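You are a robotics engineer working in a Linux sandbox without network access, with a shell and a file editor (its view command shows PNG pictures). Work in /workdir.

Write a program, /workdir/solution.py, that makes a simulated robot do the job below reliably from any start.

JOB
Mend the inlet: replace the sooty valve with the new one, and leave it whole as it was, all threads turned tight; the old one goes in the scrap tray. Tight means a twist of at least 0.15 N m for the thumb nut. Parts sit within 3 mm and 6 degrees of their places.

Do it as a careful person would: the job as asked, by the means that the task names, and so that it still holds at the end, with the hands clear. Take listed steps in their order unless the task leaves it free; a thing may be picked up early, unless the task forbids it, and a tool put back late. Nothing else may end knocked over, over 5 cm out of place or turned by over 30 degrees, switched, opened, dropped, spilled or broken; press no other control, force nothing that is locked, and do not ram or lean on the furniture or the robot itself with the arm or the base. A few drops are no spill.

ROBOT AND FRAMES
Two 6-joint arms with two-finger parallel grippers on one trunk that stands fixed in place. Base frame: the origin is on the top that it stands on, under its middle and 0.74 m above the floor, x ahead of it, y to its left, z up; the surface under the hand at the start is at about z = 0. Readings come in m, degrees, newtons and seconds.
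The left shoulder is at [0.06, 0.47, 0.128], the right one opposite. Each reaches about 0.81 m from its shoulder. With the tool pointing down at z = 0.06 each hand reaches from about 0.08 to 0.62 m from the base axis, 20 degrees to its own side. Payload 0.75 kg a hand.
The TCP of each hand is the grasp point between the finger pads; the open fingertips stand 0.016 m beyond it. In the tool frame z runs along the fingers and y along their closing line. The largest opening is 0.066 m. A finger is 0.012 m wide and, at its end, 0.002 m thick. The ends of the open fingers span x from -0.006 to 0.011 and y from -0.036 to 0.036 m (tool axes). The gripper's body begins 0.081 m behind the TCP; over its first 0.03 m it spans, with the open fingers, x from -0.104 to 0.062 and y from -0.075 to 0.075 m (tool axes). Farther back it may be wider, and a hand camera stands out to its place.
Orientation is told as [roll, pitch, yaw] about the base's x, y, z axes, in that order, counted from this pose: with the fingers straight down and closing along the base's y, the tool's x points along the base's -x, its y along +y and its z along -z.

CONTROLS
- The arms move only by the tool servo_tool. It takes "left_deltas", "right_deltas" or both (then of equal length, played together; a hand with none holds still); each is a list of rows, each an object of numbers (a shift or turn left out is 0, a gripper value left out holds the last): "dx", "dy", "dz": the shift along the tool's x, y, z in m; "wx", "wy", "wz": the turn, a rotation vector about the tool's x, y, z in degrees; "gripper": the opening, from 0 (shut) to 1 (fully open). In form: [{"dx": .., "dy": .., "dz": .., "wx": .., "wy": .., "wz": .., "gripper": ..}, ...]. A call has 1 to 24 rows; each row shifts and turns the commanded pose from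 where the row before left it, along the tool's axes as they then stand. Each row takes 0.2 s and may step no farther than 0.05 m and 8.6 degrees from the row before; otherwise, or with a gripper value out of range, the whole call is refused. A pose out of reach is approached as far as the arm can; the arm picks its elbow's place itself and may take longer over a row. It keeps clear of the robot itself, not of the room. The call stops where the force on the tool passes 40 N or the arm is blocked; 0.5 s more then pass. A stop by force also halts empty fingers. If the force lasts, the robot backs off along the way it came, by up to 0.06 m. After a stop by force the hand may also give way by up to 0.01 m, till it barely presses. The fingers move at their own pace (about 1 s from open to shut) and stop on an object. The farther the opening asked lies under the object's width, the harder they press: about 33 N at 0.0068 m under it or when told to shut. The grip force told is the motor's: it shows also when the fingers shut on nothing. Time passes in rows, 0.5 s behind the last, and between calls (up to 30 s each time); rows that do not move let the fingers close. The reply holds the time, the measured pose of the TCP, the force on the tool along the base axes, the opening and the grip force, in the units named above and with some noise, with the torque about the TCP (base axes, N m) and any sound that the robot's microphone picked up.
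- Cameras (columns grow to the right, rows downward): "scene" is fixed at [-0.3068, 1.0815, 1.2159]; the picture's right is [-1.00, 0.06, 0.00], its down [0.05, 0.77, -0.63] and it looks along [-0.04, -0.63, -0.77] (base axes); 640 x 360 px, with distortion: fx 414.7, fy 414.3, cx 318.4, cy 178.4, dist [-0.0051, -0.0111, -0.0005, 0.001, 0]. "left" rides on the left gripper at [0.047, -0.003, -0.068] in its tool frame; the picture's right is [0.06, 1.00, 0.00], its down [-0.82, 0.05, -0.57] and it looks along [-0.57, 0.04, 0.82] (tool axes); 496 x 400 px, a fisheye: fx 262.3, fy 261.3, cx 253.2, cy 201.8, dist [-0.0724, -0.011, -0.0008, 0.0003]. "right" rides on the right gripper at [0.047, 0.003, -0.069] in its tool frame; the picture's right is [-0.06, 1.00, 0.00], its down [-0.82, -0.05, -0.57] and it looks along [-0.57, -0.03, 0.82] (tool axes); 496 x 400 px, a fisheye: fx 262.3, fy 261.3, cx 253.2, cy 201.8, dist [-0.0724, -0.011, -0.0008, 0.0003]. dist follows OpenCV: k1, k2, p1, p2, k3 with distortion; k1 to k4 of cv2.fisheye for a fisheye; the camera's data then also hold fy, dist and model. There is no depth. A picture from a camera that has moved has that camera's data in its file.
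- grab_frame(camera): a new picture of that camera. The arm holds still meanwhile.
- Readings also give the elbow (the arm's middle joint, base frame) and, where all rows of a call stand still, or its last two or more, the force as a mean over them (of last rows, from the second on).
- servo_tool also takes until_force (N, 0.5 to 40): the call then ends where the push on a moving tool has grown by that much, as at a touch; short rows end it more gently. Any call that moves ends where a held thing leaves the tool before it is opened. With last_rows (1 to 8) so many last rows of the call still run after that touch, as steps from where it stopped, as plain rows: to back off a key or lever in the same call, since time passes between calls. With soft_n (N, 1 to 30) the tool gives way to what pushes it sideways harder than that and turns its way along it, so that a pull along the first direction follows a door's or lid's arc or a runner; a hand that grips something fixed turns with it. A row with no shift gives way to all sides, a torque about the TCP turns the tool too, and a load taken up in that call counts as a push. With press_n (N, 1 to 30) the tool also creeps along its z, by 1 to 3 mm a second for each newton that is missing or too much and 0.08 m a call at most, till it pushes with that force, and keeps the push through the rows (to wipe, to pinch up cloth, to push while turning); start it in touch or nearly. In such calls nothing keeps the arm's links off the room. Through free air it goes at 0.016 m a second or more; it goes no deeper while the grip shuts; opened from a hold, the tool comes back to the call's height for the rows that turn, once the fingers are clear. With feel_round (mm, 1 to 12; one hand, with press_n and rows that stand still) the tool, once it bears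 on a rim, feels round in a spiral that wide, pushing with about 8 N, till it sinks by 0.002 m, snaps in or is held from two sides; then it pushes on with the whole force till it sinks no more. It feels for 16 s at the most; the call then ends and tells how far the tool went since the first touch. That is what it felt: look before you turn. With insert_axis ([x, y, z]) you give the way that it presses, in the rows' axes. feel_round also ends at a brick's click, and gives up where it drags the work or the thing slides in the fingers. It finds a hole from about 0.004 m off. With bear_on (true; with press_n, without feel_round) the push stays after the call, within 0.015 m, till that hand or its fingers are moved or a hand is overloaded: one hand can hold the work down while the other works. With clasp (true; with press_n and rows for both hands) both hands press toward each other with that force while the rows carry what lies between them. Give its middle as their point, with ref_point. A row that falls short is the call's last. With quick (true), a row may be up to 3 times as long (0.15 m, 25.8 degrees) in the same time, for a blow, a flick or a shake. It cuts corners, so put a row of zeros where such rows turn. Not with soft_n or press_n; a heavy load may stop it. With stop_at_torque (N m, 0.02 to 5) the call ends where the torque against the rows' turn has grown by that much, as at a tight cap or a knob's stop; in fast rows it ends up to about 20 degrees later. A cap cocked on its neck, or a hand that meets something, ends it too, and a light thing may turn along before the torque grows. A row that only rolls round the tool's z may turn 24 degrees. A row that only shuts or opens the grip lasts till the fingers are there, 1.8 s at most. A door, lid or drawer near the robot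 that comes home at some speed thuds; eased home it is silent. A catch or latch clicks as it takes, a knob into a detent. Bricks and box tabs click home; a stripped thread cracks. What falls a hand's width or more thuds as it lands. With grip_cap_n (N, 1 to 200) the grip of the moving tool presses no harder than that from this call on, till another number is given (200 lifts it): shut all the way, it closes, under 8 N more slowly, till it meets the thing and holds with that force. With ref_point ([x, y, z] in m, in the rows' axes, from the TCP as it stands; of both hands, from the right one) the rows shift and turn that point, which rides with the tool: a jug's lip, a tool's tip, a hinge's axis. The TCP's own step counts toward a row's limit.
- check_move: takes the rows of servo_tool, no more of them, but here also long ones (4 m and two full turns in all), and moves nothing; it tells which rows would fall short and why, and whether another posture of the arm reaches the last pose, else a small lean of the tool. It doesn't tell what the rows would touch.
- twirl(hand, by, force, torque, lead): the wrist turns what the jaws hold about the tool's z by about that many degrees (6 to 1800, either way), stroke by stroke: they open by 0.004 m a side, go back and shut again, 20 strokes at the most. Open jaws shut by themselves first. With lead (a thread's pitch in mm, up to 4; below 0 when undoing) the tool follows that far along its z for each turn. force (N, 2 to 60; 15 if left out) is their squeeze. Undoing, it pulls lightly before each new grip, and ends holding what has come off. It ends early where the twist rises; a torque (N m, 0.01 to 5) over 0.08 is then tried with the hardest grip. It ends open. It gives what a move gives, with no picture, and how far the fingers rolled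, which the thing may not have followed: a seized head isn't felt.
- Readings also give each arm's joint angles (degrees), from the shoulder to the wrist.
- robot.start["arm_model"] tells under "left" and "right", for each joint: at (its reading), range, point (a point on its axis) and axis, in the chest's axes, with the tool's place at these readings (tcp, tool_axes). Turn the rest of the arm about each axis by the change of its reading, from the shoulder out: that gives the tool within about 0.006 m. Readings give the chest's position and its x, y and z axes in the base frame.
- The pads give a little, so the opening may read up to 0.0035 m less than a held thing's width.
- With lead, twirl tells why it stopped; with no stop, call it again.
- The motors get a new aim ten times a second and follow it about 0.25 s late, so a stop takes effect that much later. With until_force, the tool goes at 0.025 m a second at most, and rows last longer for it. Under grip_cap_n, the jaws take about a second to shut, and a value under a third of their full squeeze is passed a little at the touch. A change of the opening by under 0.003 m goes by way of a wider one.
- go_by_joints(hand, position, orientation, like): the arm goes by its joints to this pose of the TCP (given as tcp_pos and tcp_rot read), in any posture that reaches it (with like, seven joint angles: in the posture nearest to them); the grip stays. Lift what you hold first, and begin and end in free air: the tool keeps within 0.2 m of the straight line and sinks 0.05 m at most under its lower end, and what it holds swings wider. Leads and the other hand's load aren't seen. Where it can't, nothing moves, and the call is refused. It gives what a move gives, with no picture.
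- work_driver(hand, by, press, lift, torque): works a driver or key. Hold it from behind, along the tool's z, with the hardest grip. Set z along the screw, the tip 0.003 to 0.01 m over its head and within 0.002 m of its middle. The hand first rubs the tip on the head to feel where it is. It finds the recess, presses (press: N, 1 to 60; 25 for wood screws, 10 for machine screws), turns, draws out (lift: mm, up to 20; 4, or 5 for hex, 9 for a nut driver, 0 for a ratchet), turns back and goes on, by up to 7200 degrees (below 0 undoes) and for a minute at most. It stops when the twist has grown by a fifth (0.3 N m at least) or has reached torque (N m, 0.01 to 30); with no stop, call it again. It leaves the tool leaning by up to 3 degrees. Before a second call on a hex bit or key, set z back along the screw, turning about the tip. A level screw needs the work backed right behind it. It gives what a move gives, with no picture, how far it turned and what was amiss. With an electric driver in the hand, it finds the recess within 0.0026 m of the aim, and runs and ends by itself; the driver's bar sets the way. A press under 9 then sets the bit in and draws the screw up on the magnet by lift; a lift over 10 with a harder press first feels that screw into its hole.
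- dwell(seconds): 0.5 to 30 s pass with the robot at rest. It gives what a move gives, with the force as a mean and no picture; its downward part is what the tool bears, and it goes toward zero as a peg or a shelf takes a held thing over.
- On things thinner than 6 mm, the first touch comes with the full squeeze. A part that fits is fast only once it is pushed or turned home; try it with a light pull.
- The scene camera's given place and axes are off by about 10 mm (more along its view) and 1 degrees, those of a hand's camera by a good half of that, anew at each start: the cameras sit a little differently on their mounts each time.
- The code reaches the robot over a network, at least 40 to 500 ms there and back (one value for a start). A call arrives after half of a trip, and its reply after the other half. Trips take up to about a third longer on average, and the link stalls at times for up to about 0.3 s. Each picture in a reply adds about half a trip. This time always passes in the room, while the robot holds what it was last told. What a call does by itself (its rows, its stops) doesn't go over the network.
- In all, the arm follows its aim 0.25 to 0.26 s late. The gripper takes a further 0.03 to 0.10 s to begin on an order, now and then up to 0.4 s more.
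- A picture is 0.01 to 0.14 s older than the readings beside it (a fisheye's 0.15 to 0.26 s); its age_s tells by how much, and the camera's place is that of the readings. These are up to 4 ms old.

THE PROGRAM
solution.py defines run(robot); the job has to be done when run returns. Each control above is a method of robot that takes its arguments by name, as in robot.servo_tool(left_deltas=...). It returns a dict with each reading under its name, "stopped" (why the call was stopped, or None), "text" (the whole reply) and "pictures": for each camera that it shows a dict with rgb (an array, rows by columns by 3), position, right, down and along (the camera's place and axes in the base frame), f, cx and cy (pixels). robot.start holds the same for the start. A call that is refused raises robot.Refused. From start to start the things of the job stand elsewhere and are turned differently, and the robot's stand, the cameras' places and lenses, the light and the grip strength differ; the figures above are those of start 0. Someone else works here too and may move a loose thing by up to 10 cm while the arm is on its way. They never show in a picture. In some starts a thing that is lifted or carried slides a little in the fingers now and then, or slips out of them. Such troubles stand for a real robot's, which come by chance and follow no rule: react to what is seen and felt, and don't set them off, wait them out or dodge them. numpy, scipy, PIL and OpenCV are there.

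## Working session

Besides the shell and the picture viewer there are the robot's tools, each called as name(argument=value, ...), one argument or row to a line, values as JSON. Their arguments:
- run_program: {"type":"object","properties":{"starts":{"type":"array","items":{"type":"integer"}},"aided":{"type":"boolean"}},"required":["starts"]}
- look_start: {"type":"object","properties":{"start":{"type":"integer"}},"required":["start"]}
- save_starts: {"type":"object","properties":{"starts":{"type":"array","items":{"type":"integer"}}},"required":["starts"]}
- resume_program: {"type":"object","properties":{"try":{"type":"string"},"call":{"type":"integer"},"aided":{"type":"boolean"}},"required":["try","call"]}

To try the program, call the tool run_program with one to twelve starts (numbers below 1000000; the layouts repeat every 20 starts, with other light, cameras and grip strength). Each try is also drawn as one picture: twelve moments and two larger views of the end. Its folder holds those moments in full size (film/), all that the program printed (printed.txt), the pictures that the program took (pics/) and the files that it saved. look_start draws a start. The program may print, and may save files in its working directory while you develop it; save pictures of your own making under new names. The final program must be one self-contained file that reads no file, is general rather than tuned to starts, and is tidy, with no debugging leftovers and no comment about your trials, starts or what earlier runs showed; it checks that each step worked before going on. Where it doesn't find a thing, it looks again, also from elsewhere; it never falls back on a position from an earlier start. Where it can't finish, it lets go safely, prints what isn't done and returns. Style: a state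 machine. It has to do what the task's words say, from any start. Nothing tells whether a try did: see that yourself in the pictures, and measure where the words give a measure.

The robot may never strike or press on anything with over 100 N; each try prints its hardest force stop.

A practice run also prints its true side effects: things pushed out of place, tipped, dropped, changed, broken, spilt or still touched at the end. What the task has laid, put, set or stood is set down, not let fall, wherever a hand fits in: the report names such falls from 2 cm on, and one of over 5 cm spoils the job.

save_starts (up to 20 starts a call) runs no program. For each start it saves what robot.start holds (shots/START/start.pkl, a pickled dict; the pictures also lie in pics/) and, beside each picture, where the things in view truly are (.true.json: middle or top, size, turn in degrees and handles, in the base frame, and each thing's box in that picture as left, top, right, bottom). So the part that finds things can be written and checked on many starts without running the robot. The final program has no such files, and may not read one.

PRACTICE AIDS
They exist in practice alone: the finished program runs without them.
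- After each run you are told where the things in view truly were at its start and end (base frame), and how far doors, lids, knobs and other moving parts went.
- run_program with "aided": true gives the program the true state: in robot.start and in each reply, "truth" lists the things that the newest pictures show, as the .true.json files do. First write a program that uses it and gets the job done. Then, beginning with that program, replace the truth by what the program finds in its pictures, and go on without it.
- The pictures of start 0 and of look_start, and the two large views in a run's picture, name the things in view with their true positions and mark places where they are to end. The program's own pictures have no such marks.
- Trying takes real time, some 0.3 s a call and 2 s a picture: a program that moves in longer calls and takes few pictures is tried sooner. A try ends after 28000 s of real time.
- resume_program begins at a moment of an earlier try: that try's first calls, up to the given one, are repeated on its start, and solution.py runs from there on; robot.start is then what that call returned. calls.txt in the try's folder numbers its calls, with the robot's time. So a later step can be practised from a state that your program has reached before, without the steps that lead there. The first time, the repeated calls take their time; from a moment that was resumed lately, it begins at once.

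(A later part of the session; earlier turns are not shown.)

```bash
cd /workdir && cat src/40_vision.py
```

```text
# ------------------------------------------------------------------ pictures

def shows(colour, rgb, slack=0.0):
    """Where the white-balanced pixels have the named colour; slack from 0 to 1 admits paler ones."""
    total = rgb.sum(-1)
    r, g, b = np.moveaxis(rgb, -1, 0) / (total + 15)
    if colour == "blue":
        return (b - r > 0.09 - 0.04 * slack) & (b - g > 0.035 - 0.02 * slack)
    if colour == "wood":
        return (r - b > 0.07) & (r - b < 0.24) & (r - g < 0.11) & (total > 90)
    if colour == "red":
        return r - g > 0.19 - 0.05 * slack
    if colour == "brass":
        return (r - b > 0.195 - 0.045 * slack) & (r - g < 0.18) & (g - b > 0.11 - 0.03 * slack)
    if colour == "grey":
        return (abs(r - b + 0.01) < 0.05 + 0.015 * slack) & (g - r < 0.028 + 0.008 * slack) & (total > 170 - 40 * slack)
    return (total < 190 + 40 * slack) & (abs(r - b - 0.02) < 0.08) & (g - r < 0.03 + 0.01 * slack)


class View:
    """One picture with its lens."""

    def __init__(self, picture, gains=1.0):
        self.rgb = (picture["rgb"] * gains).astype(np.float32)
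        self.focus = np.array([picture["f"], picture["fy"]])
        self.centre = np.array([picture["cx"], picture["cy"]])
        self.dist, self.fisheye = np.asarray(picture["dist"]), picture["model"] == "fisheye"
        axes = np.array([picture["right"], picture["down"], picture["along"]]).T
        self.given = pose(Rotation.from_matrix(axes).as_matrix(), picture["position"])

    def pixels(self, points):
        """Where points, given in the camera's frame, appear."""
        r = np.hypot(points[..., 0], points[..., 1]) + 1e-12
        t = np.minimum(np.arctan2(r, points[..., 2]), 1.5 if self.fisheye else 1.0)
        if self.fisheye:
            bent = t * np.polyval(np.r_[self.dist[::-1], 1], t * t)
        else:
            bent = np.tan(t) * np.polyval([self.dist[1], self.dist[0], 1], np.tan(t) ** 2)
        return points[..., :2] * (bent / r)[..., None] * self.focus + self.centre

    def ray(self, pixel):
        """The direction, in the camera's frame, in which a pixel looks."""
        t = np.linspace(0, 1.2 if self.fisheye else 0.95, 300)
        radii = (self.pixels(np.c_[np.sin(t), 0 * t, np.cos(t)])[:, 0] - self.centre[0]) / self.focus[0]
        flat = (np.asarray(pixel) - self.centre) / self.focus
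        t = np.interp(np.linalg.norm(flat), radii, t)
        return np.r_[unit(flat) * np.sin(t), np.cos(t)]

    def covers(self, pixels, border=4):
        rows, columns = self.rgb.shape[:2]
        inside = (pixels > border).all(-1) & (pixels < (columns - 1 - border, rows - 1 - border)).all(-1)
        return inside & (np.linalg.norm(pixels - self.centre, axis=-1) < 246 - border) if self.fisheye else inside

    def covered(self):
        rows, columns = self.rgb.shape[:2]
        return self.covers(np.stack(np.meshgrid(np.arange(columns), np.arange(rows)), -1))

    def colours(self, pixels):
        pixels = np.asarray(pixels, np.float32)
        return cv2.remap(self.rgb, pixels[..., 0], pixels[..., 1], cv2.INTER_LINEAR)

    def find_edges(self, T, points, tangents, out, inside, outside, reach):
        """Seeks each point of a line across it; gives the points found, their pixels and the normals there."""
        seen = apply(T, points)
        start = self.pixels(seen)
        along = unit(self.pixels(seen + 1e-4 * tangents @ T[:3, :3].T) - start)
        across = np.c_[along[:, 1], -along[:, 0]]
        across *= np.sign(((self.pixels(seen + 1e-4 * out @ T[:3, :3].T) - start) * across).sum(1))[:, None]
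        half, side = int(2 * reach), 6
        steps = np.arange(-half - side, half + side + 1) / 2
        line = start[:, None] + steps[None, :, None] * across[:, None]
        profile = sum(self.colours(line + k * along[:, None]) for k in (-1, 0, 1)) / 3
        i = np.arange(side, len(steps) - side)
        within, beyond = profile[:, i - side], profile[:, i + side]
        change = (profile[:, i + 1] + profile[:, i + 2] - profile[:, i - 1] - profile[:, i - 2]) / 2
        own, other = (within, beyond) if inside else (beyond, within)
        colour = inside or outside
        shade = (change * unit(own)).sum(-1)
        strength = np.sqrt(np.maximum((change ** 2).sum(-1) - (0.9 * shade ** 2 if colour != "dark" else 0), 0))
        fits = shows(colour, own, 1)
        if inside and outside:
            fits &= shows(outside, other, 1)
        elif colour == "dark":
            fits &= (shade > 0) & (other.sum(-1) > 1.25 * own.sum(-1))
        elif inside:
            fits &= shows("wood", other) if colour == "blue" else ~shows(colour, other)
        else:
            fits &= ~shows(colour, other) | (other.sum(-1) < 0.6 * own.sum(-1))
        fits[:, 1:-1] &= (strength[:, 1:-1] >= strength[:, :-2]) & (strength[:, 1:-1] >= strength[:, 2:])
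        fits[:, [0, -1]] = False
        score = np.where(fits & (strength > 4), strength * np.exp(-0.5 * (steps[i] / reach) ** 2), 0)
        found = np.flatnonzero(score.max(1) > 0)
        best = score[found].argmax(1)
        before, peak, after = (strength[found, best + k] for k in (-1, 0, 1))
        offset = steps[i][best] + 0.25 * (before - after) / np.minimum(before - 2 * peak + after, -1e-6)
        return points[found], start[found] + offset[:, None] * across[found], across[found]


class Fit:
    """The pose T of a model in a camera's frame, fitted to the edges in a picture.

    lines(eye) gives the model's visible lines. prior and covariance tell where the model is expected.
    info and pull are the picture's own evidence, as normal equations about T.
    """

    def __init__(self, view, lines, prior, covariance, reach, start=None):
        self.T = prior if start is None else start
        stiffness = np.linalg.inv(covariance)
        reaches = [reach * 0.6 ** k for k in range(8) if reach * 0.6 ** k > 3.5] + [3.5, 2.5]
        for reach in reaches:
            self.match(view, lines(inverse(self.T)[:3, 3]), reach)
            for _ in range(3):
                self.weigh(view, max(0.7, reach / 2.5 - 0.3))
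                self.T = self.T @ nudge(np.linalg.solve(
                    self.info + stiffness, self.pull - stiffness @ six(inverse(prior) @ self.T)))
        self.weigh(view, 0.7)
        self.good = int((abs(self.misses) < 1.0).sum())
        self.share = self.good / max(self.sought, 1)
        away = six(inverse(prior) @ self.T)
        self.surprise = away @ stiffness @ away
        self.score = (1 / (1 + (self.misses / 0.7) ** 2)).sum() - self.surprise / 2

    def match(self, view, lines, reach):
        found = [(np.zeros((0, 3)), np.zeros((0, 2)), np.zeros((0, 2)))]
        self.sought = 0
        for points, tangents, out, inside, outside in lines:
            keep = view.covers(view.pixels(apply(self.T, points)))
            self.sought += keep.sum()
            if keep.any():
                found.append(view.find_edges(self.T, points[keep], tangents[keep], out[keep], inside, outside, reach))
        self.points, self.targets, self.normals = (np.vstack(x) for x in zip(*found))

    def weigh(self, view, scale):
        seen = apply(self.T, self.points)
        pixels = view.pixels(seen)
        slope = np.stack([((view.pixels(seen + 1e-5 * axis) - pixels) * self.normals).sum(1) / 1e-5
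                          for axis in self.T[:3, :3].T], 1)
        rows = np.c_[slope, np.cross(self.points, slope)]
        self.misses = ((self.targets - pixels) * self.normals).sum(1)
        weights = 1 / (scale * (1 + (self.misses / scale) ** 2)) ** 2
        self.info = rows.T @ (weights[:, None] * rows)
        self.pull = rows.T @ (weights * self.misses)

    def evidence(self, about, floor):
        """Information and pull about another pose, blunted by the covariance floor."""
        blunt = np.linalg.inv(np.eye(6) + self.info @ floor)
        info = blunt @ self.info
        return info, info @ six(inverse(about) @ self.T) + blunt @ self.pull


def visible(things, blockers=(), step=0.02):
    """A function that gives the lines of things (shape, pose) that the others and the blockers leave in sight."""
    def lines(eye):
        for k, (shape, T) in enumerate(things):
            for points, tangents, out, inside, outside in shape.edges(apply(inverse(T), eye), step):
                points, seen = apply(T, points), np.ones(len(points), bool)
                for other, place in [*things[:k], *things[k + 1:], *blockers]:
                    back = inverse(place)
                    seen &= ~other.hides(apply(back, eye), apply(back, points), 0.001)
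                yield points[seen], tangents[seen] @ T[:3, :3].T, out[seen] @ T[:3, :3].T, inside, outside
    return lines


def finger_lines(width):
    lines = []
    for T, (a, b, out, n) in itertools.product(finger_poses(width), FINGER_LINES):
        side = T[:3, :3] @ np.subtract(b, a)
        lines.append((apply(T, np.linspace(a, b, n + 2)[1:-1]), np.tile(unit(side), (n, 1)),
                      np.tile(T[:3, :3] @ out, (n, 1)), "dark", None))
    return lambda eye: lines


def find_plate(view, camera, xs, ys, yaws):
    """The pose on the table at which a picture best shows a blue plate on wood, and how well."""
    cell, pad = 0.004, 0.1
    x, y = np.arange(xs[0] - pad, xs[1] + pad, cell), np.arange(ys[0] - pad, ys[1] + pad, cell)
    grid = np.stack(np.meshgrid(x, y, [PLATE_TOP], indexing="ij"), -1)[:, :, 0]
    pixels = view.pixels(apply(inverse(camera), grid))
    rgb, seen = view.colours(pixels), view.covers(pixels)
    blue, wood = ((shows(c, rgb) & seen).astype(np.float32) for c in ("blue", "wood"))
    span = np.arange(-pad, pad + cell / 2, cell)
    best = (0.0, None)
    for yaw in yaws:
        local = abs(np.stack(np.meshgrid(span, span, indexing="ij"), -1) @ turn(Z, yaw)[:2, :2])
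        plate = (local < (0.062, 0.07)).all(-1).astype(np.float32)
        rim = (local < (0.08, 0.088)).all(-1).astype(np.float32) - plate
        plate, rim = plate / plate.sum(), rim / rim.sum()
        score = np.minimum(cv2.filter2D(blue, -1, plate - rim), 0.6) + 0.5 * cv2.filter2D(wood, -1, rim - plate)
        score *= (cv2.filter2D(blue, -1, plate) > 0.1) & (cv2.filter2D(wood, -1, rim) > 0.2)
        i, j = np.unravel_index(score.argmax(), score.shape)
        if score[i, j] - 0.001 * abs(yaw) > best[0]:
            best = (score[i, j] - 0.001 * abs(yaw), shift(x[i], y[j], 0) @ turn(Z, yaw))
    return best
```

```bash
cd /workdir && cat src/50_arm.py
```

```text
# ------------------------------------------------------------------ the arms

UPPER_ARM, FOREARM, HAND_LENGTH, ELBOW_SET = 0.30594, 0.3, 0.2, np.radians(11.31)
JOINT_LOW, JOINT_HIGH = np.radians([[-170, -100, 24, -170, 8, -170], [170, 67, 170, 170, 123, 170]])
FRICTION_BAND = np.radians([0.12, 0.62, 0.25, 0.15, 0.2, 0.15])
FULL_OPENING = 0.066


def about(axis, a):
    c, s = np.cos(a), np.sin(a)
    return np.array([[c, -s, 0], [s, c, 0], [0, 0, 1]] if axis is Z else [[c, 0, s], [0, 1, 0], [-s, 0, c]])


class Linkage:
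    """Waist, shoulder, elbow and a three-axis wrist, in the base frame."""

    def __init__(self, shoulder):
        self.shoulder = shoulder

    def links(self, q):
        """The tool's pose, the elbow, the wrist and the joints' axes."""
        waist = about(Z, q[0])
        forearm = waist @ about(Y, q[1] + q[2])
        rolled = forearm @ about(Z, q[3])
        R = rolled @ about(Y, q[4]) @ about(Z, q[5])
        elbow = self.shoulder + UPPER_ARM * waist @ about(Y, q[1] + ELBOW_SET)[:, 2]
        wrist = elbow + FOREARM * forearm[:, 2]
        axes = np.array([Z, waist[:, 1], waist[:, 1], forearm[:, 2], rolled[:, 1], R[:, 2]])
        return pose(R, wrist + HAND_LENGTH * R[:, 2]), elbow, wrist, axes

    def tool(self, q):
        return self.links(q)[0]

    def weights(self, q):
        """Roughly the moments of the arm's weight at its joints, in N m."""
        T, elbow, wrist, axes = self.links(q)
        places, loads = np.array([elbow, wrist, apply(T, -0.11 * Z)]), np.array([9.0, 6.0, 8.0])
        pivots = [self.shoulder, self.shoulder, elbow, wrist, wrist, wrist]
        borne = loads * (np.arange(3) >= np.array([0, 0, 1, 2, 2, 2])[:, None])
        return (axes * np.cross(borne @ places - borne.sum(1)[:, None] * pivots, -Z)).sum(1)

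    def joints(self, T):
        """The joint angles for a tool pose; out of reach, the arm points at it."""
        x, y, z = T[:3, 3] - HAND_LENGTH * T[:3, 2] - self.shoulder
        span = x * x + y * y + z * z
        bend = np.arccos(np.clip((span - UPPER_ARM ** 2 - FOREARM ** 2) / (2 * UPPER_ARM * FOREARM), -1, 1))
        upper = np.arctan2(np.hypot(x, y), z) - np.arctan2(FOREARM * np.sin(bend), UPPER_ARM + FOREARM * np.cos(bend))
        M = (about(Z, np.arctan2(y, x)) @ about(Y, upper + bend)).T @ T[:3, :3]
        return np.array([np.arctan2(y, x), upper - ELBOW_SET, bend + ELBOW_SET, np.arctan2(M[1, 2], M[0, 2]),
                         np.arccos(np.clip(M[2, 2], -1, 1)), np.arctan2(M[2, 1], -M[2, 0])])


def within_limits(q, margin=0.0):
    return bool(((q > JOINT_LOW + np.radians(margin)) & (q < JOINT_HIGH - np.radians(margin))).all())


class Calibration:
    """A Kalman filter of where hand and camera truly are on the bench for given joint readings.

    Its state: the bench's pose, the joints' offsets, their give under the arm's weight, the camera's seat.
    """

    BENCH, OFFSETS, GIVE, SEAT = slice(0, 6), slice(6, 12), slice(12, 18), slice(18, 24)

    def __init__(self, linkage, side):
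        self.linkage, self.bench = linkage, np.eye(4)
        axes = np.array([[0.0595 * side, 0.998, 0], [-0.817, 0.049 * side, -0.5745], [-0.5742, 0.034 * side, 0.818]])
        self.mount = pose(Rotation.from_matrix(axes.T).as_matrix(), (0.047, -0.003 * side, -0.069))
        self.x = np.zeros(24)
        self.cov = np.diag(np.r_[0.02, 0.02, 0.003, np.radians([0.2, 0.2, 4]),
                                 np.radians([0.7, 0.7, 0.7, 1, 1, 1]), np.radians([0, 0.15, 0.3, 1.5, 1.5, 0]),
                                 0.003, 0.003, 0.006, np.radians([0.4, 0.4, 0.4])] ** 2)

    def bent(self, q, x):
        return x[self.OFFSETS] + x[self.GIVE] * self.linkage.weights(q)

    def tool(self, q, x=None):
        x = self.x if x is None else x
        return inverse(self.bench @ nudge(x[self.BENCH])) @ self.linkage.tool(q + self.bent(q, x))

    def seat(self, x=None):
        """The camera's pose in the tool frame."""
        return self.mount @ nudge((self.x if x is None else x)[self.SEAT])

    def joints(self, T):
        """The readings at which the tool truly has the pose T."""
        q = true = self.linkage.joints(self.bench @ nudge(self.x[self.BENCH]) @ T)
        for _ in range(2):
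            q = true - self.bent(q, self.x)
        return q

    def loosen(self, travel):
        """What the model leaves out grows with the way that the joints have gone."""
        self.cov[self.OFFSETS, self.OFFSETS] += np.diag(np.minimum(abs(travel), 1.0)) * np.radians(0.3) ** 2

    def unsettle(self, metres):
        """The board may have slid."""
        self.cov[self.BENCH, self.BENCH] += np.diag([metres, metres, 0, 0, 0, 4 * metres]) ** 2

    def slope(self, function):
        back = inverse(function(self.x))
        return np.array([six(back @ function(self.x + 1e-5 * e)) for e in np.eye(len(self.x))]).T / 1e-5

    def doubt(self, function):
        H = self.slope(function)
        return H @ self.cov @ H.T

    def learn(self, function, fit, floor):
        """Takes in a fit of the pose that function(state) predicts."""
        before = self.x
        for _ in range(3):
            H = self.slope(function)
            info, pull = fit.evidence(function(self.x), floor)
            cov = np.linalg.solve(np.eye(len(H.T)) + self.cov @ H.T @ info @ H, self.cov)
            self.x = before + cov @ H.T @ (pull + info @ H @ (self.x - before))
        self.cov = (cov + cov.T) / 2


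class Arm:
    """One arm, moved to true poses on the bench.

    Friction holds each joint within a band round its aim, so the aim leads the joint by half that band.
    """

    def __init__(self, robot, name):
        self.robot, self.name, self.side = robot, name, 1 if name == "left" else -1
        self.linkage = Linkage(np.add(robot.start["arm_model"][name]["point"][1], robot.start["chest position"]))
        self.calibration = Calibration(self.linkage, self.side)
        self.gains, self.load = 1.0, None
        self.q = self.readings(robot.start)
        self.hear(robot.start)
        self.aim = self.q.copy()

    def readings(self, reply):
        R = Rotation.from_euler("xyz", reply[self.name + "_tcp_rot"], degrees=True).as_matrix() @ DOWN
        return self.linkage.joints(pose(R, reply[self.name + "_tcp_pos"]))

    def hear(self, reply):
        before, self.q = self.q, self.readings(reply)
        self.calibration.loosen(self.q - before)
        self.width, self.squeeze = reply[self.name + "_grip_width"], reply[self.name + "_grasp_force"]
        self.stopped, self.twist = reply["stopped"], reply[self.name + "_moment"][2]
        return reply

    @property
    def tool(self):
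        return self.calibration.tool(self.q)

    @property
    def camera(self):
        return self.tool @ self.calibration.seat()

    def joints(self, T):
        return self.calibration.joints(T)

    def servo(self, rows, **options):
        for i in range(0, len(rows), 24):
            self.hear(self.robot.servo_tool(**{self.name + "_deltas": rows[i:i + 24]}, **options))
            if self.stopped:
                self.aim = self.q
                return False
        return True

    def rows_to(self, aim):
        rows, before = [], self.linkage.tool(self.aim)
        for T in between(before, self.linkage.tool(aim), 0.048, 8.3):
            x, before = six(inverse(before) @ T), T
            rows.append(dict(zip(("dx", "dy", "dz", "wx", "wy", "wz"), np.r_[x[:3], np.degrees(x[3:])].tolist())))
        self.aim = aim
        return rows

    def follow(self, path, touching=False, opening=None):
        """Takes the joints along a path of readings; False if the arm was stopped."""
        start, at, rows, lead = self.q, self.q, [], np.zeros(6)
        for q in path:
            going = abs(q - at) > np.radians(0.04)
            lead, at = np.where(going, np.sign(q - at), lead), np.where(going, q, at)
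            rows += self.rows_to(at + lead * FRICTION_BAND)
        rows += [{}] + self.rows_to(at)
        if opening is not None:
            rows[0]["gripper"] = min(opening / FULL_OPENING, 1.0)
        if not self.servo(rows):
            return False
        if not touching:
            trust = 0.8 if abs(at - start).max() > np.radians(8) else 0.45
            self.aim = self.aim + trust * abs(lead) * (self.q - self.aim)
        return True

    def line(self, goal, step=0.02, start=None):
        """Readings along the straight way to goal, slower toward its end."""
        start = self.tool if start is None else start
        way = between(start, goal, step, 250 * step)
        way[-1:] = between(([start] + way)[-2], goal, step / 2.5, 100 * step)
        return [self.joints(T) for T in way]

    def settle(self, goal, within=0.0008, point=np.zeros(3), tries=4):
        """Creeps up on goal until a point of the tool lies over its place."""
        for _ in range(tries):
            miss = apply(self.tool, point) - apply(goal, point)
            if np.linalg.norm(miss * (1, 1, 0.5)) < within and distance(self.tool, goal)[1] < 0.7:
                return
            self.follow(self.line(goal, 0.01))

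    def roll(self, to, step=22, **options):
        """Turns the last joint alone to an angle in degrees."""
        by = to - np.degrees(self.aim[5])
        n = int(np.ceil(abs(by) / step))
        self.aim = np.r_[self.aim[:5], np.radians(to)]
        return self.servo([{"wz": by / n} for _ in range(n)] + [{}, {}], **options)

    def grip(self, opening, force=200):
        return self.servo([{"gripper": min(opening / FULL_OPENING, 1.0)}, {}, {}], grip_cap_n=force)

    def picture(self):
        return View(self.robot.grab_frame(camera=self.name)["pictures"][self.name], self.gains)

    def measure_mount(self, view):
        """Finds the camera's seat, and its white balance, from the fingers that it sees."""
        def fingers(x):
            return inverse(self.calibration.seat(x))
        prior, doubt = fingers(self.calibration.x), self.calibration.doubt(fingers) * 4
        fit = max((Fit(view, finger_lines(self.width), prior, doubt, 30, shift(0, 0, z) @ prior)
                   for z in (0, -0.006, 0.006, -0.012, 0.012)), key=lambda fit: fit.score)
        if fit.good < 50:
            return False
        self.calibration.learn(fingers, fit, spread(0.0002, 0.1))
        mask = sum(silhouette(view, FINGER.lumps[:1], fit.T @ F) for F in finger_poses(self.width))
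        black = view.rgb[(cv2.erode(mask, np.ones((9, 9))) > 0) & view.covered() & (view.rgb.sum(-1) < 220)].mean(0)
        self.gains = self.gains * black.mean() / black
        return True
```

```bash
cd /workdir && cat src/60_bench.py src/70_job.py
```

```text
# ------------------------------------------------------------------ seeing and moving on the bench

class Trouble(Exception):
    """A step did not work."""


def around(point, covariance):
    """A covariance of a pose that is meant about a point of the model."""
    A = adjoint(shift(point))
    return A @ covariance @ A.T


class Bench:
    """What is known of the bench and the parts, and how the arms look at it and move over it."""

    def __init__(self, robot):
        self.arms = [Arm(robot, name) for name in ("left", "right")]
        rolls = [turn(Y, roll) for roll in (0, 25, 51, 80, 110, 145, 180)]
        self.old = Part("sooty valve", SOOTY_VALVE, "dark", VALVE_GRASPS, 2, rolls, VALVE_SEAT)
        self.new = Part("new valve", NEW_VALVE, "red", VALVE_GRASPS, 2, rolls, VALVE_SEAT, seated=False)
        self.manifold = Part("manifold", MANIFOLD, "grey", MANIFOLD_GRASPS, 1, [np.eye(4)], MANIFOLD_SEAT)
        self.nuts = [Part(name + " nut", NUT, "brass", NUT_GRASPS, 12, [turn(Y, a) for a in (0, 78, 90, 180)], NUT_SEATS[side])
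                     for name, side in (("left", 1), ("right", -1))]
        self.parts = [self.old, self.new, self.manifold, *self.nuts]

    def placed(self, but=()):
        return [(part.shape, part.place) for part in self.parts if part not in but and part.place is not None]

    def fingers(self, arm):
        return [(FINGER, arm.tool @ F) for F in finger_poses(arm.width)]

    # ---- seeing

    def look(self, arm, view=None):
        """Takes a picture and corrects the arm's calibration by what it shows of the housing."""
        view, calibration = view or arm.picture(), arm.calibration

        def bench(x):
            return inverse(calibration.tool(arm.q, x) @ calibration.seat(x))

        seated = [part for part in self.parts if part.seated]
        lines = visible([(HOUSING, np.eye(4))] + [(part.shape, part.T) for part in seated],
                        self.fingers(arm) + self.placed(seated))
        floor = around(0.1 * Z, spread(0.00025, 0.12))
        prior, doubt = bench(calibration.x), calibration.doubt(bench) + 9 * floor
        metres = np.sqrt(np.diag(around(-0.1 * Z, doubt))[:3].max())
        fit = Fit(view, lines, prior, doubt, np.clip(800 * metres / np.linalg.norm(apply(prior, 0.12 * Z)), 6, 30))
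        view.anchored = fit.good >= 25 and fit.share > 0.3
        if view.anchored:
            calibration.learn(bench, fit, floor)
        return view

    def unsettle(self, metres=0.001):
        for arm in self.arms:
            arm.calibration.unsettle(metres)

    def fit_part(self, arm, view, part, T, doubt, reach):
        """Fits a part, expected at T, to a picture."""
        others = [(shape, inverse(T) @ place) for shape, place in
                  [(HOUSING, np.eye(4))] + self.fingers(arm) + self.placed([part])]
        fit = Fit(view, visible([(part.shape, np.eye(4))], others), inverse(arm.camera) @ T, doubt, reach)
        fit.place, fit.sound = arm.camera @ fit.T, fit.good >= 20 and fit.share > 0.55
        return fit

    def locate(self, arm, view, part):
        """Finds a part that lies on the bench, where it was or anywhere else in the picture."""
        doubt = around(part.skin.mean(0), spread(0.004, 5))
        fits = [self.fit_part(arm, view, part, part.T, doubt, 14)] if part.T is not None else []
        if not fits or not fits[0].sound or fits[0].share < 0.75:
            hidden = ~view.covered()
            for shape, T in [(HOUSING, np.eye(4))] + self.fingers(arm) + self.placed([part]):
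                hidden |= silhouette(view, [lump for lump in shape.lumps if lump.colour != "blue"], inverse(arm.camera) @ T) > 0
            for blob in blobs(view, part.colour, hidden):
                for overlap, T in guesses(view, arm.camera, part, blob, (~hidden).astype(np.uint8))[:6]:
                    if overlap > 0.5 and T[0, 3] < BOARD[0] + 0.02:
                        fits.append(self.fit_part(arm, view, part, T, doubt * 4, 10))
        fits = [fit for fit in fits if fit.sound]
        if fits:
            part.T = max(fits, key=lambda fit: fit.score * fit.share).place
        return bool(fits)

    def check_hold(self, arm, view):
        """Measures how the held part sits in the fingers."""
        part = arm.load
        in_tool = np.diag(np.r_[0.002, 0.0006, 0.003, np.radians([1.5, 6, 1.5])] ** 2)
        A = adjoint(inverse(part.held))
        fit = self.fit_part(arm, view, part, part.place, A @ in_tool @ A.T, 12)
        if not fit.sound:
            raise Trouble(f"the {part.name} is not seen in the fingers")
        part.held = inverse(arm.tool) @ fit.place

    # ---- moving

    def obstacles(self, arm, but=()):
        """Shapes with the motions that take the bench's points into their frames."""
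        things = [(shape, np.eye(4)) for shape in (HOUSING, GROUND, FITTINGS, LEAFLET)] + self.placed([arm.load, *but])
        return [(shape, inverse(T)) for shape, T in things] + [(MAST, arm.calibration.bench)]

    def room(self, obstacles, tool, opening, load=None):
        """The least distance from the obstacles that the hand, and what it holds, has at a pose."""
        points = [HAND_SKIN] + [apply(F, FINGER_SKIN) for F in finger_poses(opening)]
        points = apply(tool, np.vstack(points + ([apply(load.held, load.skin)] if load else [])))
        return min(shape.clearance(apply(back, points), 0.02) for shape, back in obstacles)

    def reachable(self, arm, T):
        """T, drawn toward the shoulder if it is out of reach."""
        inward = unit((apply(inverse(arm.calibration.bench), arm.linkage.shoulder) - T[:3, 3]) * (1, 1, 0))
        for back in np.arange(0, 0.15, 0.004):
            q = arm.joints(shift(back * inward) @ T)
            if q[2] > JOINT_LOW[2] + np.radians(3) and q[4] < JOINT_HIGH[4] - np.radians(0.5):
                return shift(back * inward) @ T
        return T

    def travel(self, arm, goal, opening=None):
        """Goes to goal by the lowest way that is clear."""
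        obstacles, width = self.obstacles(arm), max(arm.width, opening or 0)
        ends = [arm.tool, goal]
        at_ends = [self.room(obstacles, T, width, arm.load) for T in ends]
        for height in (0, 0.09, 0.13, 0.17, 0.2, 0.23, 0.27):
            a, b = (self.reachable(arm, shift(0, 0, height - T[2, 3]) @ T) if T[2, 3] < height - 0.003 else T for T in ends)
            up, down = arm.line(a) if a is not ends[0] else [], arm.line(goal, start=b) if b is not goal else []
            first, last = arm.joints(a), arm.joints(b)
            n = int(max(distance(a, b)[0] / 0.025, np.degrees(abs(last - first).max()) / 5)) + 2
            across = [first + (last - first) * (1 - np.cos(np.pi * k / n)) / 2 for k in range(1, n + 1)]
            path = up + across + down
            if all(within_limits(q, -2) for q in path) and all(self.clear(arm, obstacles, q, width, ends, at_ends) for q in path):
                if not arm.follow(path, opening=opening):
                    raise Trouble(f"the {arm.name} arm was stopped on its way: {arm.stopped}")
                return
        raise Trouble(f"the {arm.name} arm finds no clear way")

    def clear(self, arm, obstacles, q, width, ends, at_ends):
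        """Whether a pose on the way has room: much of it, or near an end about as much as that has."""
        T = arm.calibration.tool(q)
        need = min([0.012] + [room - 0.001 + 0.2 * np.linalg.norm((T - end)[:2, 3]) for end, room in zip(ends, at_ends)])
        return self.room(obstacles, T, width, arm.load) > need

    def home(self, arm):
        return inverse(arm.calibration.bench) @ downward((0.22, 0.42 * arm.side, 0.28))

    def take_turn(self, arm):
        """Sends the other arm out of the way."""
        for other in self.arms:
            if other is not arm and distance(other.tool, self.home(other))[0] > 0.05:
                self.travel(other, self.home(other))
# ------------------------------------------------------------------ handling the parts

class Hands(Bench):
    """Picking parts up, setting them down and fitting them."""

    def ease(self, arm, T, lift=0.0):
        """The cost of working at the tool pose T, or None if the arm cannot."""
        q = arm.joints(T)
        if not (within_limits(q, 1) and within_limits(arm.joints(shift(0, 0, lift) @ T))):
            return None
        q = np.degrees(q)
        return max(0, 60 - q[2]) / 12 + max(0, abs(q[5]) - 110) / 30 + abs(q[5]) / 400 + max(0, 35 - q[4]) / 10 + max(0, abs(q[3]) - 70) / 40

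    def plan(self, part, places, lift=0.0, fitting=False):
        """The best arm, grasp and place, with the tool's poses there, for taking a part to one of the places."""
        best = None
        for arm in self.arms:
            obstacles = self.obstacles(arm, [part])

            def options(grasp, places, lift):
                costs = [(cost, self.ease(arm, T @ twin @ grasp.T, lift), T @ twin) for cost, T in places for twin in part.twins]
                least = None
                for cost, T in sorted(((a + b, T) for a, b, T in costs if b is not None), key=lambda option: option[0]):
                    if least and cost > least[0]:
                        break
                    room = min(self.room(obstacles, T @ grasp.T @ shift(0, 0, -back), grasp.opening) for back in (0, 0.02))
                    cost += max(0, 0.006 - room) * 400
                    if room > 0.001 and (not least or cost < least[0]):
                        least = cost, T
                return least

            for grasp in sorted(part.grasps, key=lambda grasp: grasp.cost):
                if (fitting and not grasp.fitting) or (best and grasp.cost > best[0]):
                    continue
                source = options(grasp, [(0, part.T)], 0.03 if part.seated and part not in self.nuts else 0.012)
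                target = source and options(grasp, places, lift)
                if target and (not best or grasp.cost + source[0] + target[0] < best[0]):
                    best = grasp.cost + source[0] + target[0], arm, grasp, source[1], target[1]
        return best and best[1:]

    def parking(self, part):
        """Free places on the mat, with their costs."""
        places = []
        for x, y in itertools.product((-0.165, -0.22), np.arange(-0.28, 0.29, 0.035)):
            T = part.resting(turn(Z, 0), (x, y))
            apart = [np.linalg.norm((other.T - T)[:2, 3]) for other in self.parts if other is not part and other.T is not None]
            to_new = np.linalg.norm((self.new.T - T)[:2, 3]) if self.new.T is not None else 1
            from_mast = np.linalg.norm(apply(self.arms[0].calibration.bench @ T, np.zeros(3))[:2])
            if min(apart) > 0.095 and from_mast > 0.13:
                places.append((4 * np.hypot(x, y) + 12 * max(0, 0.25 - to_new), T))
        return places

    def approach(self, arm, part, grasp):
        """Brings the open fingers round a part, looking at it on the way."""
        self.take_turn(arm)
        self.travel(arm, self.reachable(arm, part.T @ grasp.T @ shift(0, 0, -0.04)), grasp.opening)
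        view, expected = self.look(arm), part.T
        if not part.seated:
            if not self.locate(arm, view, part):
                part.T = None
                raise Trouble(f"the {part.name} is not where it was")
            part.T = min((part.T @ twin for twin in part.twins), key=lambda T: distance(T, expected)[1])
            if not np.less(distance(part.T, expected), (0.012, 20)).all():
                raise Trouble(f"the {part.name} has moved")
        goal = part.T @ grasp.T
        arm.follow(arm.line(self.reachable(arm, goal @ shift(0, 0, -0.022))))
        arm.follow(arm.line(goal, 0.008))
        arm.settle(goal, 0.001)

    def close(self, arm, part, grasp):
        arm.grip(0, 15)
        if not -0.004 < arm.width - grasp.width < 0.003:
            arm.grip(grasp.opening)
            raise Trouble(f"the fingers did not close on the {part.name} as they should")
        arm.grip(0, 35)
        self.hold(arm, part, grasp)

    def hold(self, arm, part, grasp):
        held = inverse(arm.tool) @ part.T
        part.held = shift(0, -apply(held, grasp.T[:3, 3])[1], 0) @ held
        part.arm, part.grasp, part.seated, arm.load = arm, grasp, False, part

    def lift(self, arm, height):
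        arm.follow(arm.line(shift(0, 0, min(height, 0.03)) @ arm.tool, 0.006))
        if height > 0.03:
            arm.follow(arm.line(self.reachable(arm, shift(0, 0, height - 0.03) @ arm.tool)))
        self.check_hold(arm, self.look(arm))

    def tool_for(self, part, T):
        return T @ inverse(part.held)

    def hover(self, arm, place, height):
        """Brings the held part over its place and measures it there."""
        part = arm.load
        self.travel(arm, self.tool_for(part, shift(0, 0, height) @ place))
        self.check_hold(arm, self.look(arm))

    def release(self, arm):
        part = arm.load
        part.T = part.place
        arm.grip(min(part.grasp.width + 0.008, part.grasp.opening))
        part.arm = arm.load = None
        arm.aim = arm.q + np.clip(arm.aim - arm.q, -FRICTION_BAND, FRICTION_BAND)
        arm.follow(arm.line(self.reachable(arm, arm.tool @ shift(0, 0, -0.04)), 0.008))

    def set_down(self, arm, place):
        part = arm.load
        self.hover(arm, place, 0.02)
        goal = self.tool_for(part, place)
        arm.follow(arm.line(shift(0, 0, 0.005) @ goal, 0.008))
        arm.settle(shift(0, 0, 0.005) @ goal, 0.0015)
        arm.follow(arm.line(shift(0, 0, -0.003) @ goal, 0.003), touching=True)
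        note('set down', part.name, mm(gap(part.place, place)))
        self.release(arm)
        part.T = shift(0, 0, place[2, 3] - part.T[2, 3]) @ part.T
        if not self.locate(arm, self.look(arm), part):
            part.T = None
            raise Trouble(f"the {part.name} is not seen where it was set down")
        note('lies', part.name, mm(gap(part.T, place)))


# ------------------------------------------------------------------ the job

SWING, PITCH = 150, 0.001


class Job(Hands):
    def survey(self):
        robot = self.arms[0].robot
        views = [View(robot.start["pictures"][arm.name]) for arm in self.arms]
        for arm, view in zip(self.arms, views):
            arm.measure_mount(view)
        score, bench = max((find_plate(View(robot.start['pictures'][arm.name], arm.gains), arm.camera, (0.15, 0.42), (-0.15, 0.1), (0,)) for arm, view in zip(self.arms, views)),
                           key=lambda found: found[0])
        for arm in self.arms:
            arm.calibration.bench = bench
        for arm in sorted(self.arms, key=lambda arm: -abs(arm.tool[1, 3])):
            self.travel(arm, self.home(arm))
        for arm in self.arms[::-1]:
            self.take_turn(arm)
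            for p, yaw in (((0.02, 0.06 * arm.side, 0.24), 0), ((0, 0.06 * arm.side, 0.2), -70 * arm.side)):
                self.travel(arm, self.reachable(arm, downward(p, yaw)))
                view = self.look(arm)
                if not view.anchored:
                    raise Trouble("the housing is not seen")
        self.travel(arm, downward((0, 0.17, 0.23)))
        note('new', self.locate(arm, self.look(arm), self.new), self.new.T)
        return "unscrew"

    def unscrew(self):
        nut = next(nut for nut in self.nuts if nut.seated)
        arm, grasp, nut.T, place = self.plan(nut, self.parking(nut))
        self.approach(arm, nut, grasp)
        nut.seated = False
        for stroke in range(18):
            arm.roll(SWING)
            nut.T = self.upright(nut.T, arm.tool @ inverse(grasp.T))
            if stroke % 3 == 2:
                self.unsettle()
                self.gauge(arm, nut)
            arm.settle(nut.T @ grasp.T, 0.0015)
            arm.grip(0, 30)
            note('grip', arm.width, arm.squeeze, mm(gap(arm.tool, nut.T @ grasp.T))[:3], arm.twist)
            arm.roll(-SWING)
            nut.T = shift(0, 0, PITCH * SWING / 180) @ nut.T
            before = arm.tool
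            arm.follow(arm.line(shift(0, 0, 0.005) @ before, 0.003), touching=True)
            note('pull', stroke, mm(gap(arm.tool, before))[:3], arm.width, arm.twist, nut.T[2, 3].round(4))
            if arm.tool[2, 3] - before[2, 3] > 0.0035:
                break
            arm.servo(arm.rows_to(arm.joints(before)))
            arm.grip(0.03)
        nut.T = shift(0, 0, arm.tool[2, 3] - before[2, 3]) @ self.upright(nut.T, arm.tool @ inverse(grasp.T))
        self.hold(arm, nut, grasp)
        self.lift(arm, 0.015)
        self.set_down(arm, place)
        return "unscrew" if any(nut.seated for nut in self.nuts) else "lift_manifold"

    def gauge(self, arm, nut):
        """Measures how high a nut stands on its stud."""
        doubt = np.diag(np.r_[0.0004, 0.0004, 0.003, np.radians([0.5, 0.5, 0.5])] ** 2)
        fit = self.fit_part(arm, self.look(arm), nut, nut.T, doubt, 8)
        if fit.sound:
            nut.T = shift(0, 0, fit.place[2, 3] - nut.T[2, 3]) @ nut.T

    def upright(self, T, like):
        return shift(T[:3, 3]) @ aligning(like[:3, 2], Z) @ pose(like[:3, :3])

    def lift_manifold(self):
        part = self.manifold
        arm, grasp, part.T, place = self.plan(part, self.parking(part))
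        self.approach(arm, part, grasp)
        self.close(arm, part, grasp)
        self.lift(arm, 0.03)
        self.set_down(arm, place)
        return "scrap_old"

    def scrap_old(self):
        part = self.old
        arm, grasp, part.T, place = self.plan(part, [(0, part.resting(np.eye(4), TRAY))])
        self.approach(arm, part, grasp)
        self.close(arm, part, grasp)
        self.lift(arm, 0.04)
        self.set_down(arm, place)
        return "end"


def run(robot):
    job, state = Job(robot), "survey"
    while state != "end":
        state = getattr(job, state)()
```

```bash
cd /workdir && cat dev/hooks.py build.py dev/show.py dev/off.py; ls runs; ls runs/009_start0; cat runs/009_start0/notes.txt | head -70
```

```text
import pickle, traceback, time, base64, zlib
np.set_printoptions(linewidth=200, suppress=True, precision=4)
LOG = dict(calls=[], learn=[], fits=[], notes=[], moves=[])
STATE = None
def mm(x): return np.r_[x[:3]*1e3, np.degrees(x[3:])].round(2)
def note(*a):
    LOG['notes'].append('%d ' % Spy.n + ' '.join(str(x) for x in a))
class Spy:
    n = 0
    def __init__(s, robot): s.r = robot; s.start = robot.start; s.Refused = robot.Refused
    def __getattr__(s, name):
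        f = getattr(s.r, name)
        def call(**k):
            Spy.n += 1
            o = f(**k)
            c = {a: b for a, b in o.items() if a != 'pictures'}
            if 'pictures' in o: c['pictures'] = {h: {a: b for a, b in p.items() if a != 'rgb'} for h, p in o['pictures'].items()}
            LOG['calls'].append((Spy.n, name, k, c))
            return o
        return call
_pic = Arm.picture
def picture(s):
    v = _pic(s); v.id = (Spy.n, s.name); v.q = s.q.copy(); v.width = s.width; return v
Arm.picture = picture
_learn = Calibration.learn
def learn(s, function, fit, floor):
    pred = function(s.x); sd = np.sqrt(np.diag(s.doubt(function)))
    _learn(s, function, fit, floor)
    LOG['learn'].append(dict(n=Spy.n, what=function.__name__, id=getattr(fit.view, 'id', None), q=getattr(fit.view, 'q', None), T=fit.T, info=fit.info, pull=fit.pull, pred=pred, post=function(s.x), x=s.x.copy(), good=fit.good, sought=fit.sought, bench=s.bench, shoulder=s.linkage.shoulder))
Calibration.learn = learn
_fit = Fit.__init__
def fit_init(s, view, lines, prior, *a, **k):
    _fit(s, view, lines, prior, *a, **k); s.view = view
    LOG['fits'].append(dict(id=getattr(view, 'id', None), prior=prior, T=s.T, good=s.good, sought=s.sought, score=s.score, px=view.pixels(apply(s.T, s.points)).astype(np.float32), misses=s.misses.astype(np.float32),
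                            all=np.vstack([np.zeros((0, 2))]+[view.pixels(apply(s.T, l[0])) for l in lines(inverse(s.T)[:3, 3])]).astype(np.float32)))
Fit.__init__ = fit_init
_follow = Arm.follow
def follow(s, path, *a, **k):
    q0, t0 = s.q.copy(), s.tool
    r = _follow(s, path, *a, **k)
    LOG['moves'].append(dict(n=Spy.n, arm=s.name, q0=q0, goal=path[-1], q=s.q.copy(), miss=gap(s.tool, s.calibration.tool(path[-1])), way=gap(s.calibration.tool(path[-1]), t0), stopped=s.stopped, k=k))
    return r
Arm.follow = follow
def _wrap(name):
    f = getattr(Job, name)
    def g(s):
        note('==', name)
        robot = s.arms[0].robot
        for a in s.arms: a.robot = None
        open('state_%03d.pkl' % Spy.n, 'wb').write(dumps((name, Spy.n, s)))
        for a in s.arms: a.robot = robot
        return f(s)
    setattr(Job, name, g)
import io
class _P(pickle.Pickler):
    def persistent_id(s, o):
        return _NAMES.get(id(o))
class _U(pickle.Unpickler):
    def persistent_load(s, n): return globals()[n]
_NAMES = {id(v): k for k, v in list(globals().items()) if isinstance(v, Shape) or (isinstance(v, type) and v.__module__ == Job.__module__) or k.endswith('_GRASPS')}
def dumps(o):
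    b = io.BytesIO(); _P(b).dump(o); return b.getvalue()
def loads(b): return _U(io.BytesIO(b)).load()
for _n in [n for n, f in vars(Job).items() if callable(f) and f.__code__.co_argcount == 1 and not n.startswith('_')]: _wrap(_n)
_look = Bench.look
def look(s, arm, view=None):
    t0 = arm.tool; v = _look(s, arm, view); f = LOG['fits'][-1]
    note('look', arm.name[0], '%d/%d' % (f['good'], f['sought']), 'corr', mm(gap(arm.tool, t0)), 'at', arm.tool[:3, 3].round(3)); return v
Bench.look = look
_fp = Bench.fit_part
def fit_part(s, arm, view, part, T, *a, **k):
    f = _fp(s, arm, view, part, T, *a, **k)
    note('  fit', part.name, '%d/%d' % (f.good, f.sought), 'moved', mm(gap(f.place, T)), 'tilt %.0f' % angle(f.place[:3, 2], Z)); return f
Bench.fit_part = fit_part
def resume(robot):
    name, Spy.n, job = loads(zlib.decompress(base64.b64decode(STATE)))
    for a in job.arms: a.robot = robot
    return job, name
def main(robot):
    if not STATE: return _run(robot)
    job, state = resume(robot)
    while state != "end": state = getattr(job, state)()
_run = globals().get('run')
def run(robot):
    t = time.process_time()
    try: main(Spy(robot))
    except Exception: print(traceback.format_exc()[-1500:])
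    pickle.dump(LOG, open('log.pkl', 'wb'))
    open('notes.txt', 'w').write('\n'.join(LOG['notes']) + '\n')
    print('calls', Spy.n, 'pics', sum(c[1] == 'grab_frame' for c in LOG['calls']), 'cpu %.0f' % (time.process_time() - t))
"""python3 build.py [--final] [dev files...] [--state pkl]  -> solution.py"""
import sys,glob,base64,zlib
args=sys.argv[1:]
final='--final' in args
state=None
if '--state' in args:
    i=args.index('--state'); state=args[i+1]; del args[i:i+2]
files=sorted(glob.glob('/workdir/src/*.py'))
if not final: files+=['/workdir/dev/hooks.py']+args
txt='\n\n'.join(open(f).read().rstrip('\n')+'\n' for f in files)
if state: txt+='\nSTATE=%r\n'%base64.b64encode(zlib.compress(open(state,'rb').read())).decode()
compile(txt,'solution.py','exec')
open('/workdir/solution.py','w').write(txt)
print(len(txt.splitlines()),'lines')
"""python3 dev/show.py RUN ids [-s scale] [-c cols] [-k crop] : pictures with the last fits drawn"""
import sys,glob,pickle,cv2,numpy as np,argparse
sys.path.insert(0,'/workdir/dev')
from mont import mont
a=argparse.ArgumentParser();a.add_argument('run');a.add_argument('ids',nargs='*');a.add_argument('-c',type=int,default=3);a.add_argument('-s',type=float,default=1.3);a.add_argument('-k',type=int,nargs=4);a.add_argument('-n',action='store_true');a.add_argument('-o',default='tmp/m.png');a.add_argument('-m',type=int,default=3)
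a=a.parse_args()
d=sorted(glob.glob('runs/%s*'%a.run))[0]
L=pickle.load(open(d+'/log.pkl','rb'))
fs=sorted(glob.glob(d+'/pics/*.png'),key=lambda f:int(f.split('/')[-1].split('_')[0]))
num=lambda f:int(f.split('/')[-1].split('_')[0])
calls=[c[0] for c in L['calls'] if c[1]=='grab_frame'];fs=[f for f in fs if num(f)>0];order=dict(zip(fs,calls));fs=list(order);num=order.get
if a.ids: fs=[f for i in a.ids for f in fs if int(i.split('-')[0])<=num(f)<=int(i.split('-')[-1])]
ims=[];s=a.s
for f in fs:
    im=cv2.resize(cv2.imread(f),None,fx=s,fy=s,interpolation=cv2.INTER_CUBIC)
    F=[x for x in L['fits'] if x['id'] and x['id'][0]==num(f) and x.get('keep',True)][-a.m:]
    if not a.n:
      for x in F:
        for p in x['all']: cv2.circle(im,tuple(((p+.5)*s-.5).round().astype(int)),1,(255,0,255),-1)
        for p,e in zip(x['px'],x['misses']): cv2.circle(im,tuple(((p+.5)*s-.5).round().astype(int)),1,(0,255,0) if abs(e)<1 else (0,255,255) if e>0 else (0,0,255),-1)
    if a.k: im=im[int(a.k[1]*s):int(a.k[3]*s),int(a.k[0]*s):int(a.k[2]*s)].copy()
    cv2.putText(im,str(num(f))+f.split('_')[-1][0]+' '+' '.join('%d/%d'%(x['good'],x['sought']) for x in F),(3,14),0,0.5,(0,255,255),1)
    ims.append(im)
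mont(ims,a.o,a.c)
"""offline: from off import *; job,name=load('runs/007_start0/state_013.pkl')"""
import glob,sys,os
sys.path.insert(0,'/workdir/dev')
for _f in sorted(glob.glob('/workdir/src/*.py'))+['/workdir/dev/hooks.py']: exec(compile(open(_f).read(),_f,'exec'))
from mont import mont
def load(f):
    name,n,job=loads(open(f,'rb').read()); return job,name
def runlog(run):
    d=sorted(glob.glob('/workdir/runs/%s*'%run))[0]; L=pickle.load(open(d+'/log.pkl','rb'))
    num=lambda f:int(os.path.basename(f).split('_')[0])
    fs=[f for f in sorted(glob.glob(d+'/pics/*.png'),key=num) if num(f)>0]
    cs=[c for c in L['calls'] if c[1]=='grab_frame']; L['pics']={}
    for f,c in zip(fs[-len(cs):],cs):
        p=dict(list(c[3]['pictures'].values())[0]); p['rgb']=cv2.imread(f)[:,:,::-1].copy(); L['pics'][c[0]]=p
    return L
def drawfit(v,fits,s=2,lines=None):
    im=cv2.resize(np.clip(v.rgb[:,:,::-1],0,255).astype(np.uint8),None,fx=s,fy=s,interpolation=cv2.INTER_CUBIC)
    for f in fits:
        if lines:
            for l in lines(inverse(f.T)[:3,3]):
                for a in v.pixels(apply(f.T,l[0])): cv2.circle(im,tuple(((a+.5)*s-.5).round().astype(int)),1,(255,0,255),-1)
        for a,e in zip(v.pixels(apply(f.T,f.points)),f.misses):
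            cv2.circle(im,tuple(((a+.5)*s-.5).round().astype(int)),1,(0,255,0) if abs(e)<.7 else (0,255,255) if e>0 else (0,0,255),-1)
    return im
002_start0
003_start0
004_start0
005_start0
006_start0
006_start1
006_start2
007_start0
008_start0
009_start0
calls.txt
film
film.png
log.pkl
notes.txt
pics
printed.txt
solution.py
state_000.pkl
state_013.pkl
state_078.pkl
state_144.pkl
0 == survey
4 look r 202/235 corr [-2.56  5.56 -0.9  -1.53 -0.22 -0.44] at [ 0.016 -0.053  0.235]
6 look r 220/253 corr [-0.31 -0.06 -0.04 -0.37 -0.03 -0.15] at [-0.    -0.058  0.2  ]
9 look l 204/257 corr [-8.8   6.07 -0.38 -0.93 -0.28  0.97] at [0.004 0.079 0.229]
11 look l 228/260 corr [-0.3   0.02  0.1   0.12 -0.01  0.13] at [0.002 0.061 0.196]
13 look l 166/212 corr [ 0.99 -0.19  1.21  0.18  0.11 -0.03] at [0.002 0.17  0.232]
13   fit new valve 81/81 moved [-0.99  0.41  4.63 20.05  9.45 -8.39] tilt 6
13   fit new valve 81/81 moved [-0.48 -0.3   3.4  -1.52  5.6  -7.56] tilt 6
13   fit new valve 81/81 moved [-0.61  0.14  3.45 -0.68  5.79  7.42] tilt 6
13   fit new valve 81/81 moved [ -0.97  -0.3    5.08 -21.97   4.38   8.39] tilt 7
13   fit new valve 81/81 moved [-0.96  0.84  4.65 21.28  6.83  6.38] tilt 6
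13   fit new valve 81/81 moved [ -0.74  -0.53   5.08 -22.42   1.5   -6.4 ] tilt 7
13 new True [[-0.1295 -0.9865  0.0999 -0.0118]
 [ 0.9916 -0.1283  0.0183  0.1593]
 [-0.0052  0.1014  0.9948  0.0415]
 [ 0.      0.      0.      1.    ]]
13 == unscrew
16 look r 219/262 corr [-1.    0.12  0.62 -0.02  0.09 -0.09] at [-0.001  0.038  0.181]
22 grip 0.0194 33.0 [-0.27  0.1  -0.5 ] 0.0
24 pull 0 [-0.29 -0.79  0.63] 0.0194 0.01 0.1178
28 grip 0.019 33.0 [-0.38 -0.   -0.74] 0.02
30 pull 1 [-0.1  -0.49  0.42] 0.019 0.03 0.1187
34 look r 162/198 corr [ 0.61  0.1   0.28  0.06 -0.16 -0.27] at [-0.     0.038  0.15 ]
34   fit left nut 60/67 moved [-0.03  0.1   0.    0.24 -0.07 -0.03] tilt 0
35 grip 0.019 33.1 [ 0.04  0.   -0.4 ] 0.03
37 pull 2 [-0.4  -0.69  0.72] 0.019 -0.01 0.1195
41 grip 0.019 33.0 [-0.26  0.31 -0.35] 0.01
43 pull 3 [ 0.1  -0.9   0.53] 0.019 0.04 0.1203
47 grip 0.019 32.6 [-0.35  0.02 -0.27] 0.01
49 pull 4 [-0.09 -0.29  0.33] 0.0186 0.02 0.1212
53 look r 157/197 corr [ 0.66 -0.12  0.12  0.02 -0.04 -0.05] at [0.    0.038 0.15 ]
53   fit left nut 61/68 moved [ 0.05  0.15  0.03  0.21 -0.04 -0.02] tilt 0
54 grip 0.0186 32.6 [ 0.11  0.   -1.51] 0.0
56 pull 5 [-0.11 -0.9   0.61] 0.0186 0.04 0.122
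60 grip 0.0186 33.3 [ 0.21  0.01 -0.96] -0.04
62 pull 6 [-0.2  -0.6   0.72] 0.0186 -0.02 0.1229
66 grip 0.019 32.6 [ 0.11  0.11 -0.42] 0.01
68 pull 7 [-0.48 -0.47  5.89] 0.019 0.02 0.1237
70 look r 94/142 corr [-0.12  0.01 -0.71 -0.06  0.11 -0.06] at [-0.     0.036  0.174]
70   fit left nut 50/54 moved [-0.39 -0.12 -0.08  0.32 -0.19 -0.09] tilt 0
73 look r 5/28 corr [0. 0. 0. 0. 0. 0.] at [-0.163 -0.104  0.052]
73   fit left nut 45/54 moved [-0.05  0.21 -0.19 -0.12  0.01 -0.04] tilt 1
75 set down left nut [ 0.57  0.6   0.57  0.2  -0.04 -0.19]
78 look r 8/26 corr [0. 0. 0. 0. 0. 0.] at [-0.164 -0.105  0.07 ]
78   fit left nut 40/50 moved [ 0.33  0.35 -0.48  0.05  0.23  0.12] tilt 0
78 lies left nut [ 0.89  0.95 -0.48  0.25  0.2  -0.06]
78 == unscrew
80 look r 184/231 corr [ 0.41  0.39 -0.16  0.03 -0.06  0.05] at [-0.    -0.038  0.186]
85 grip 0.0194 32.9 [-0.06  0.11 -1.16] 0.0
87 pull 0 [-1.39 -1.4   0.04] 0.0194 -0.04 0.1178
91 grip 0.0194 32.4 [-1.63  1.12 -1.51] 0.04
93 pull 1 [-0.01 -0.2   0.01] 0.019 0.01 0.1187
97 look r 149/183 corr [1.63 1.44 0.37 0.06 0.04 0.92] at [ 0.002 -0.036  0.148]
97   fit right nut 40/68 moved [-0.14  0.01 -0.54  0.31 -0.03 -0.01] tilt 0
99 grip 0.0194 32.6 [-0.12  0.75 -0.34] -0.04
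101 pull 2 [-1.28 -1.2   0.24] 0.019 -0.02 0.119
105 grip 0.019 32.7 [-1.38  0.56 -0.25] 0.04
107 pull 3 [-1.78 -1.    0.04] 0.019 0.02 0.1198
111 grip 0.019 32.9 [-3.16  0.77 -0.6 ] 0.0
113 pull 4 [-1.58 -1.31 -0.06] 0.0186 -0.03 0.1206
117 look r 150/186 corr [ 3.82  3.34  0.1   0.06 -0.01  2.46] at [ 0.004 -0.035  0.151]
117   fit right nut 45/67 moved [-0.19 -0.04  0.1   0.28 -0.31  0.  ] tilt 0
119 grip 0.019 32.7 [-0.22  0.17 -0.8 ] -0.04
121 pull 5 [-1.57 -1.11  0.05] 0.019 -0.04 0.1216
125 grip 0.019 33.0 [-1.98 -0.03 -0.6 ] 0.02
127 pull 6 [-0.29 -0.4   0.11] 0.019 -0.03 0.1224
132 grip 0.019 32.9 [-2.56 -0.63 -0.53] -0.07
134 pull 7 [ 0.11 -0.99  4.59] 0.019 -0.02 0.1232
136 look r 120/166 corr [ 1.53  0.61 -0.03  0.12 -0.06  0.8 ] at [ 0.    -0.041  0.171]
136   fit right nut 45/55 moved [-1.62 -1.55  0.62 -0.51 -0.51 -0.15] tilt 1
```

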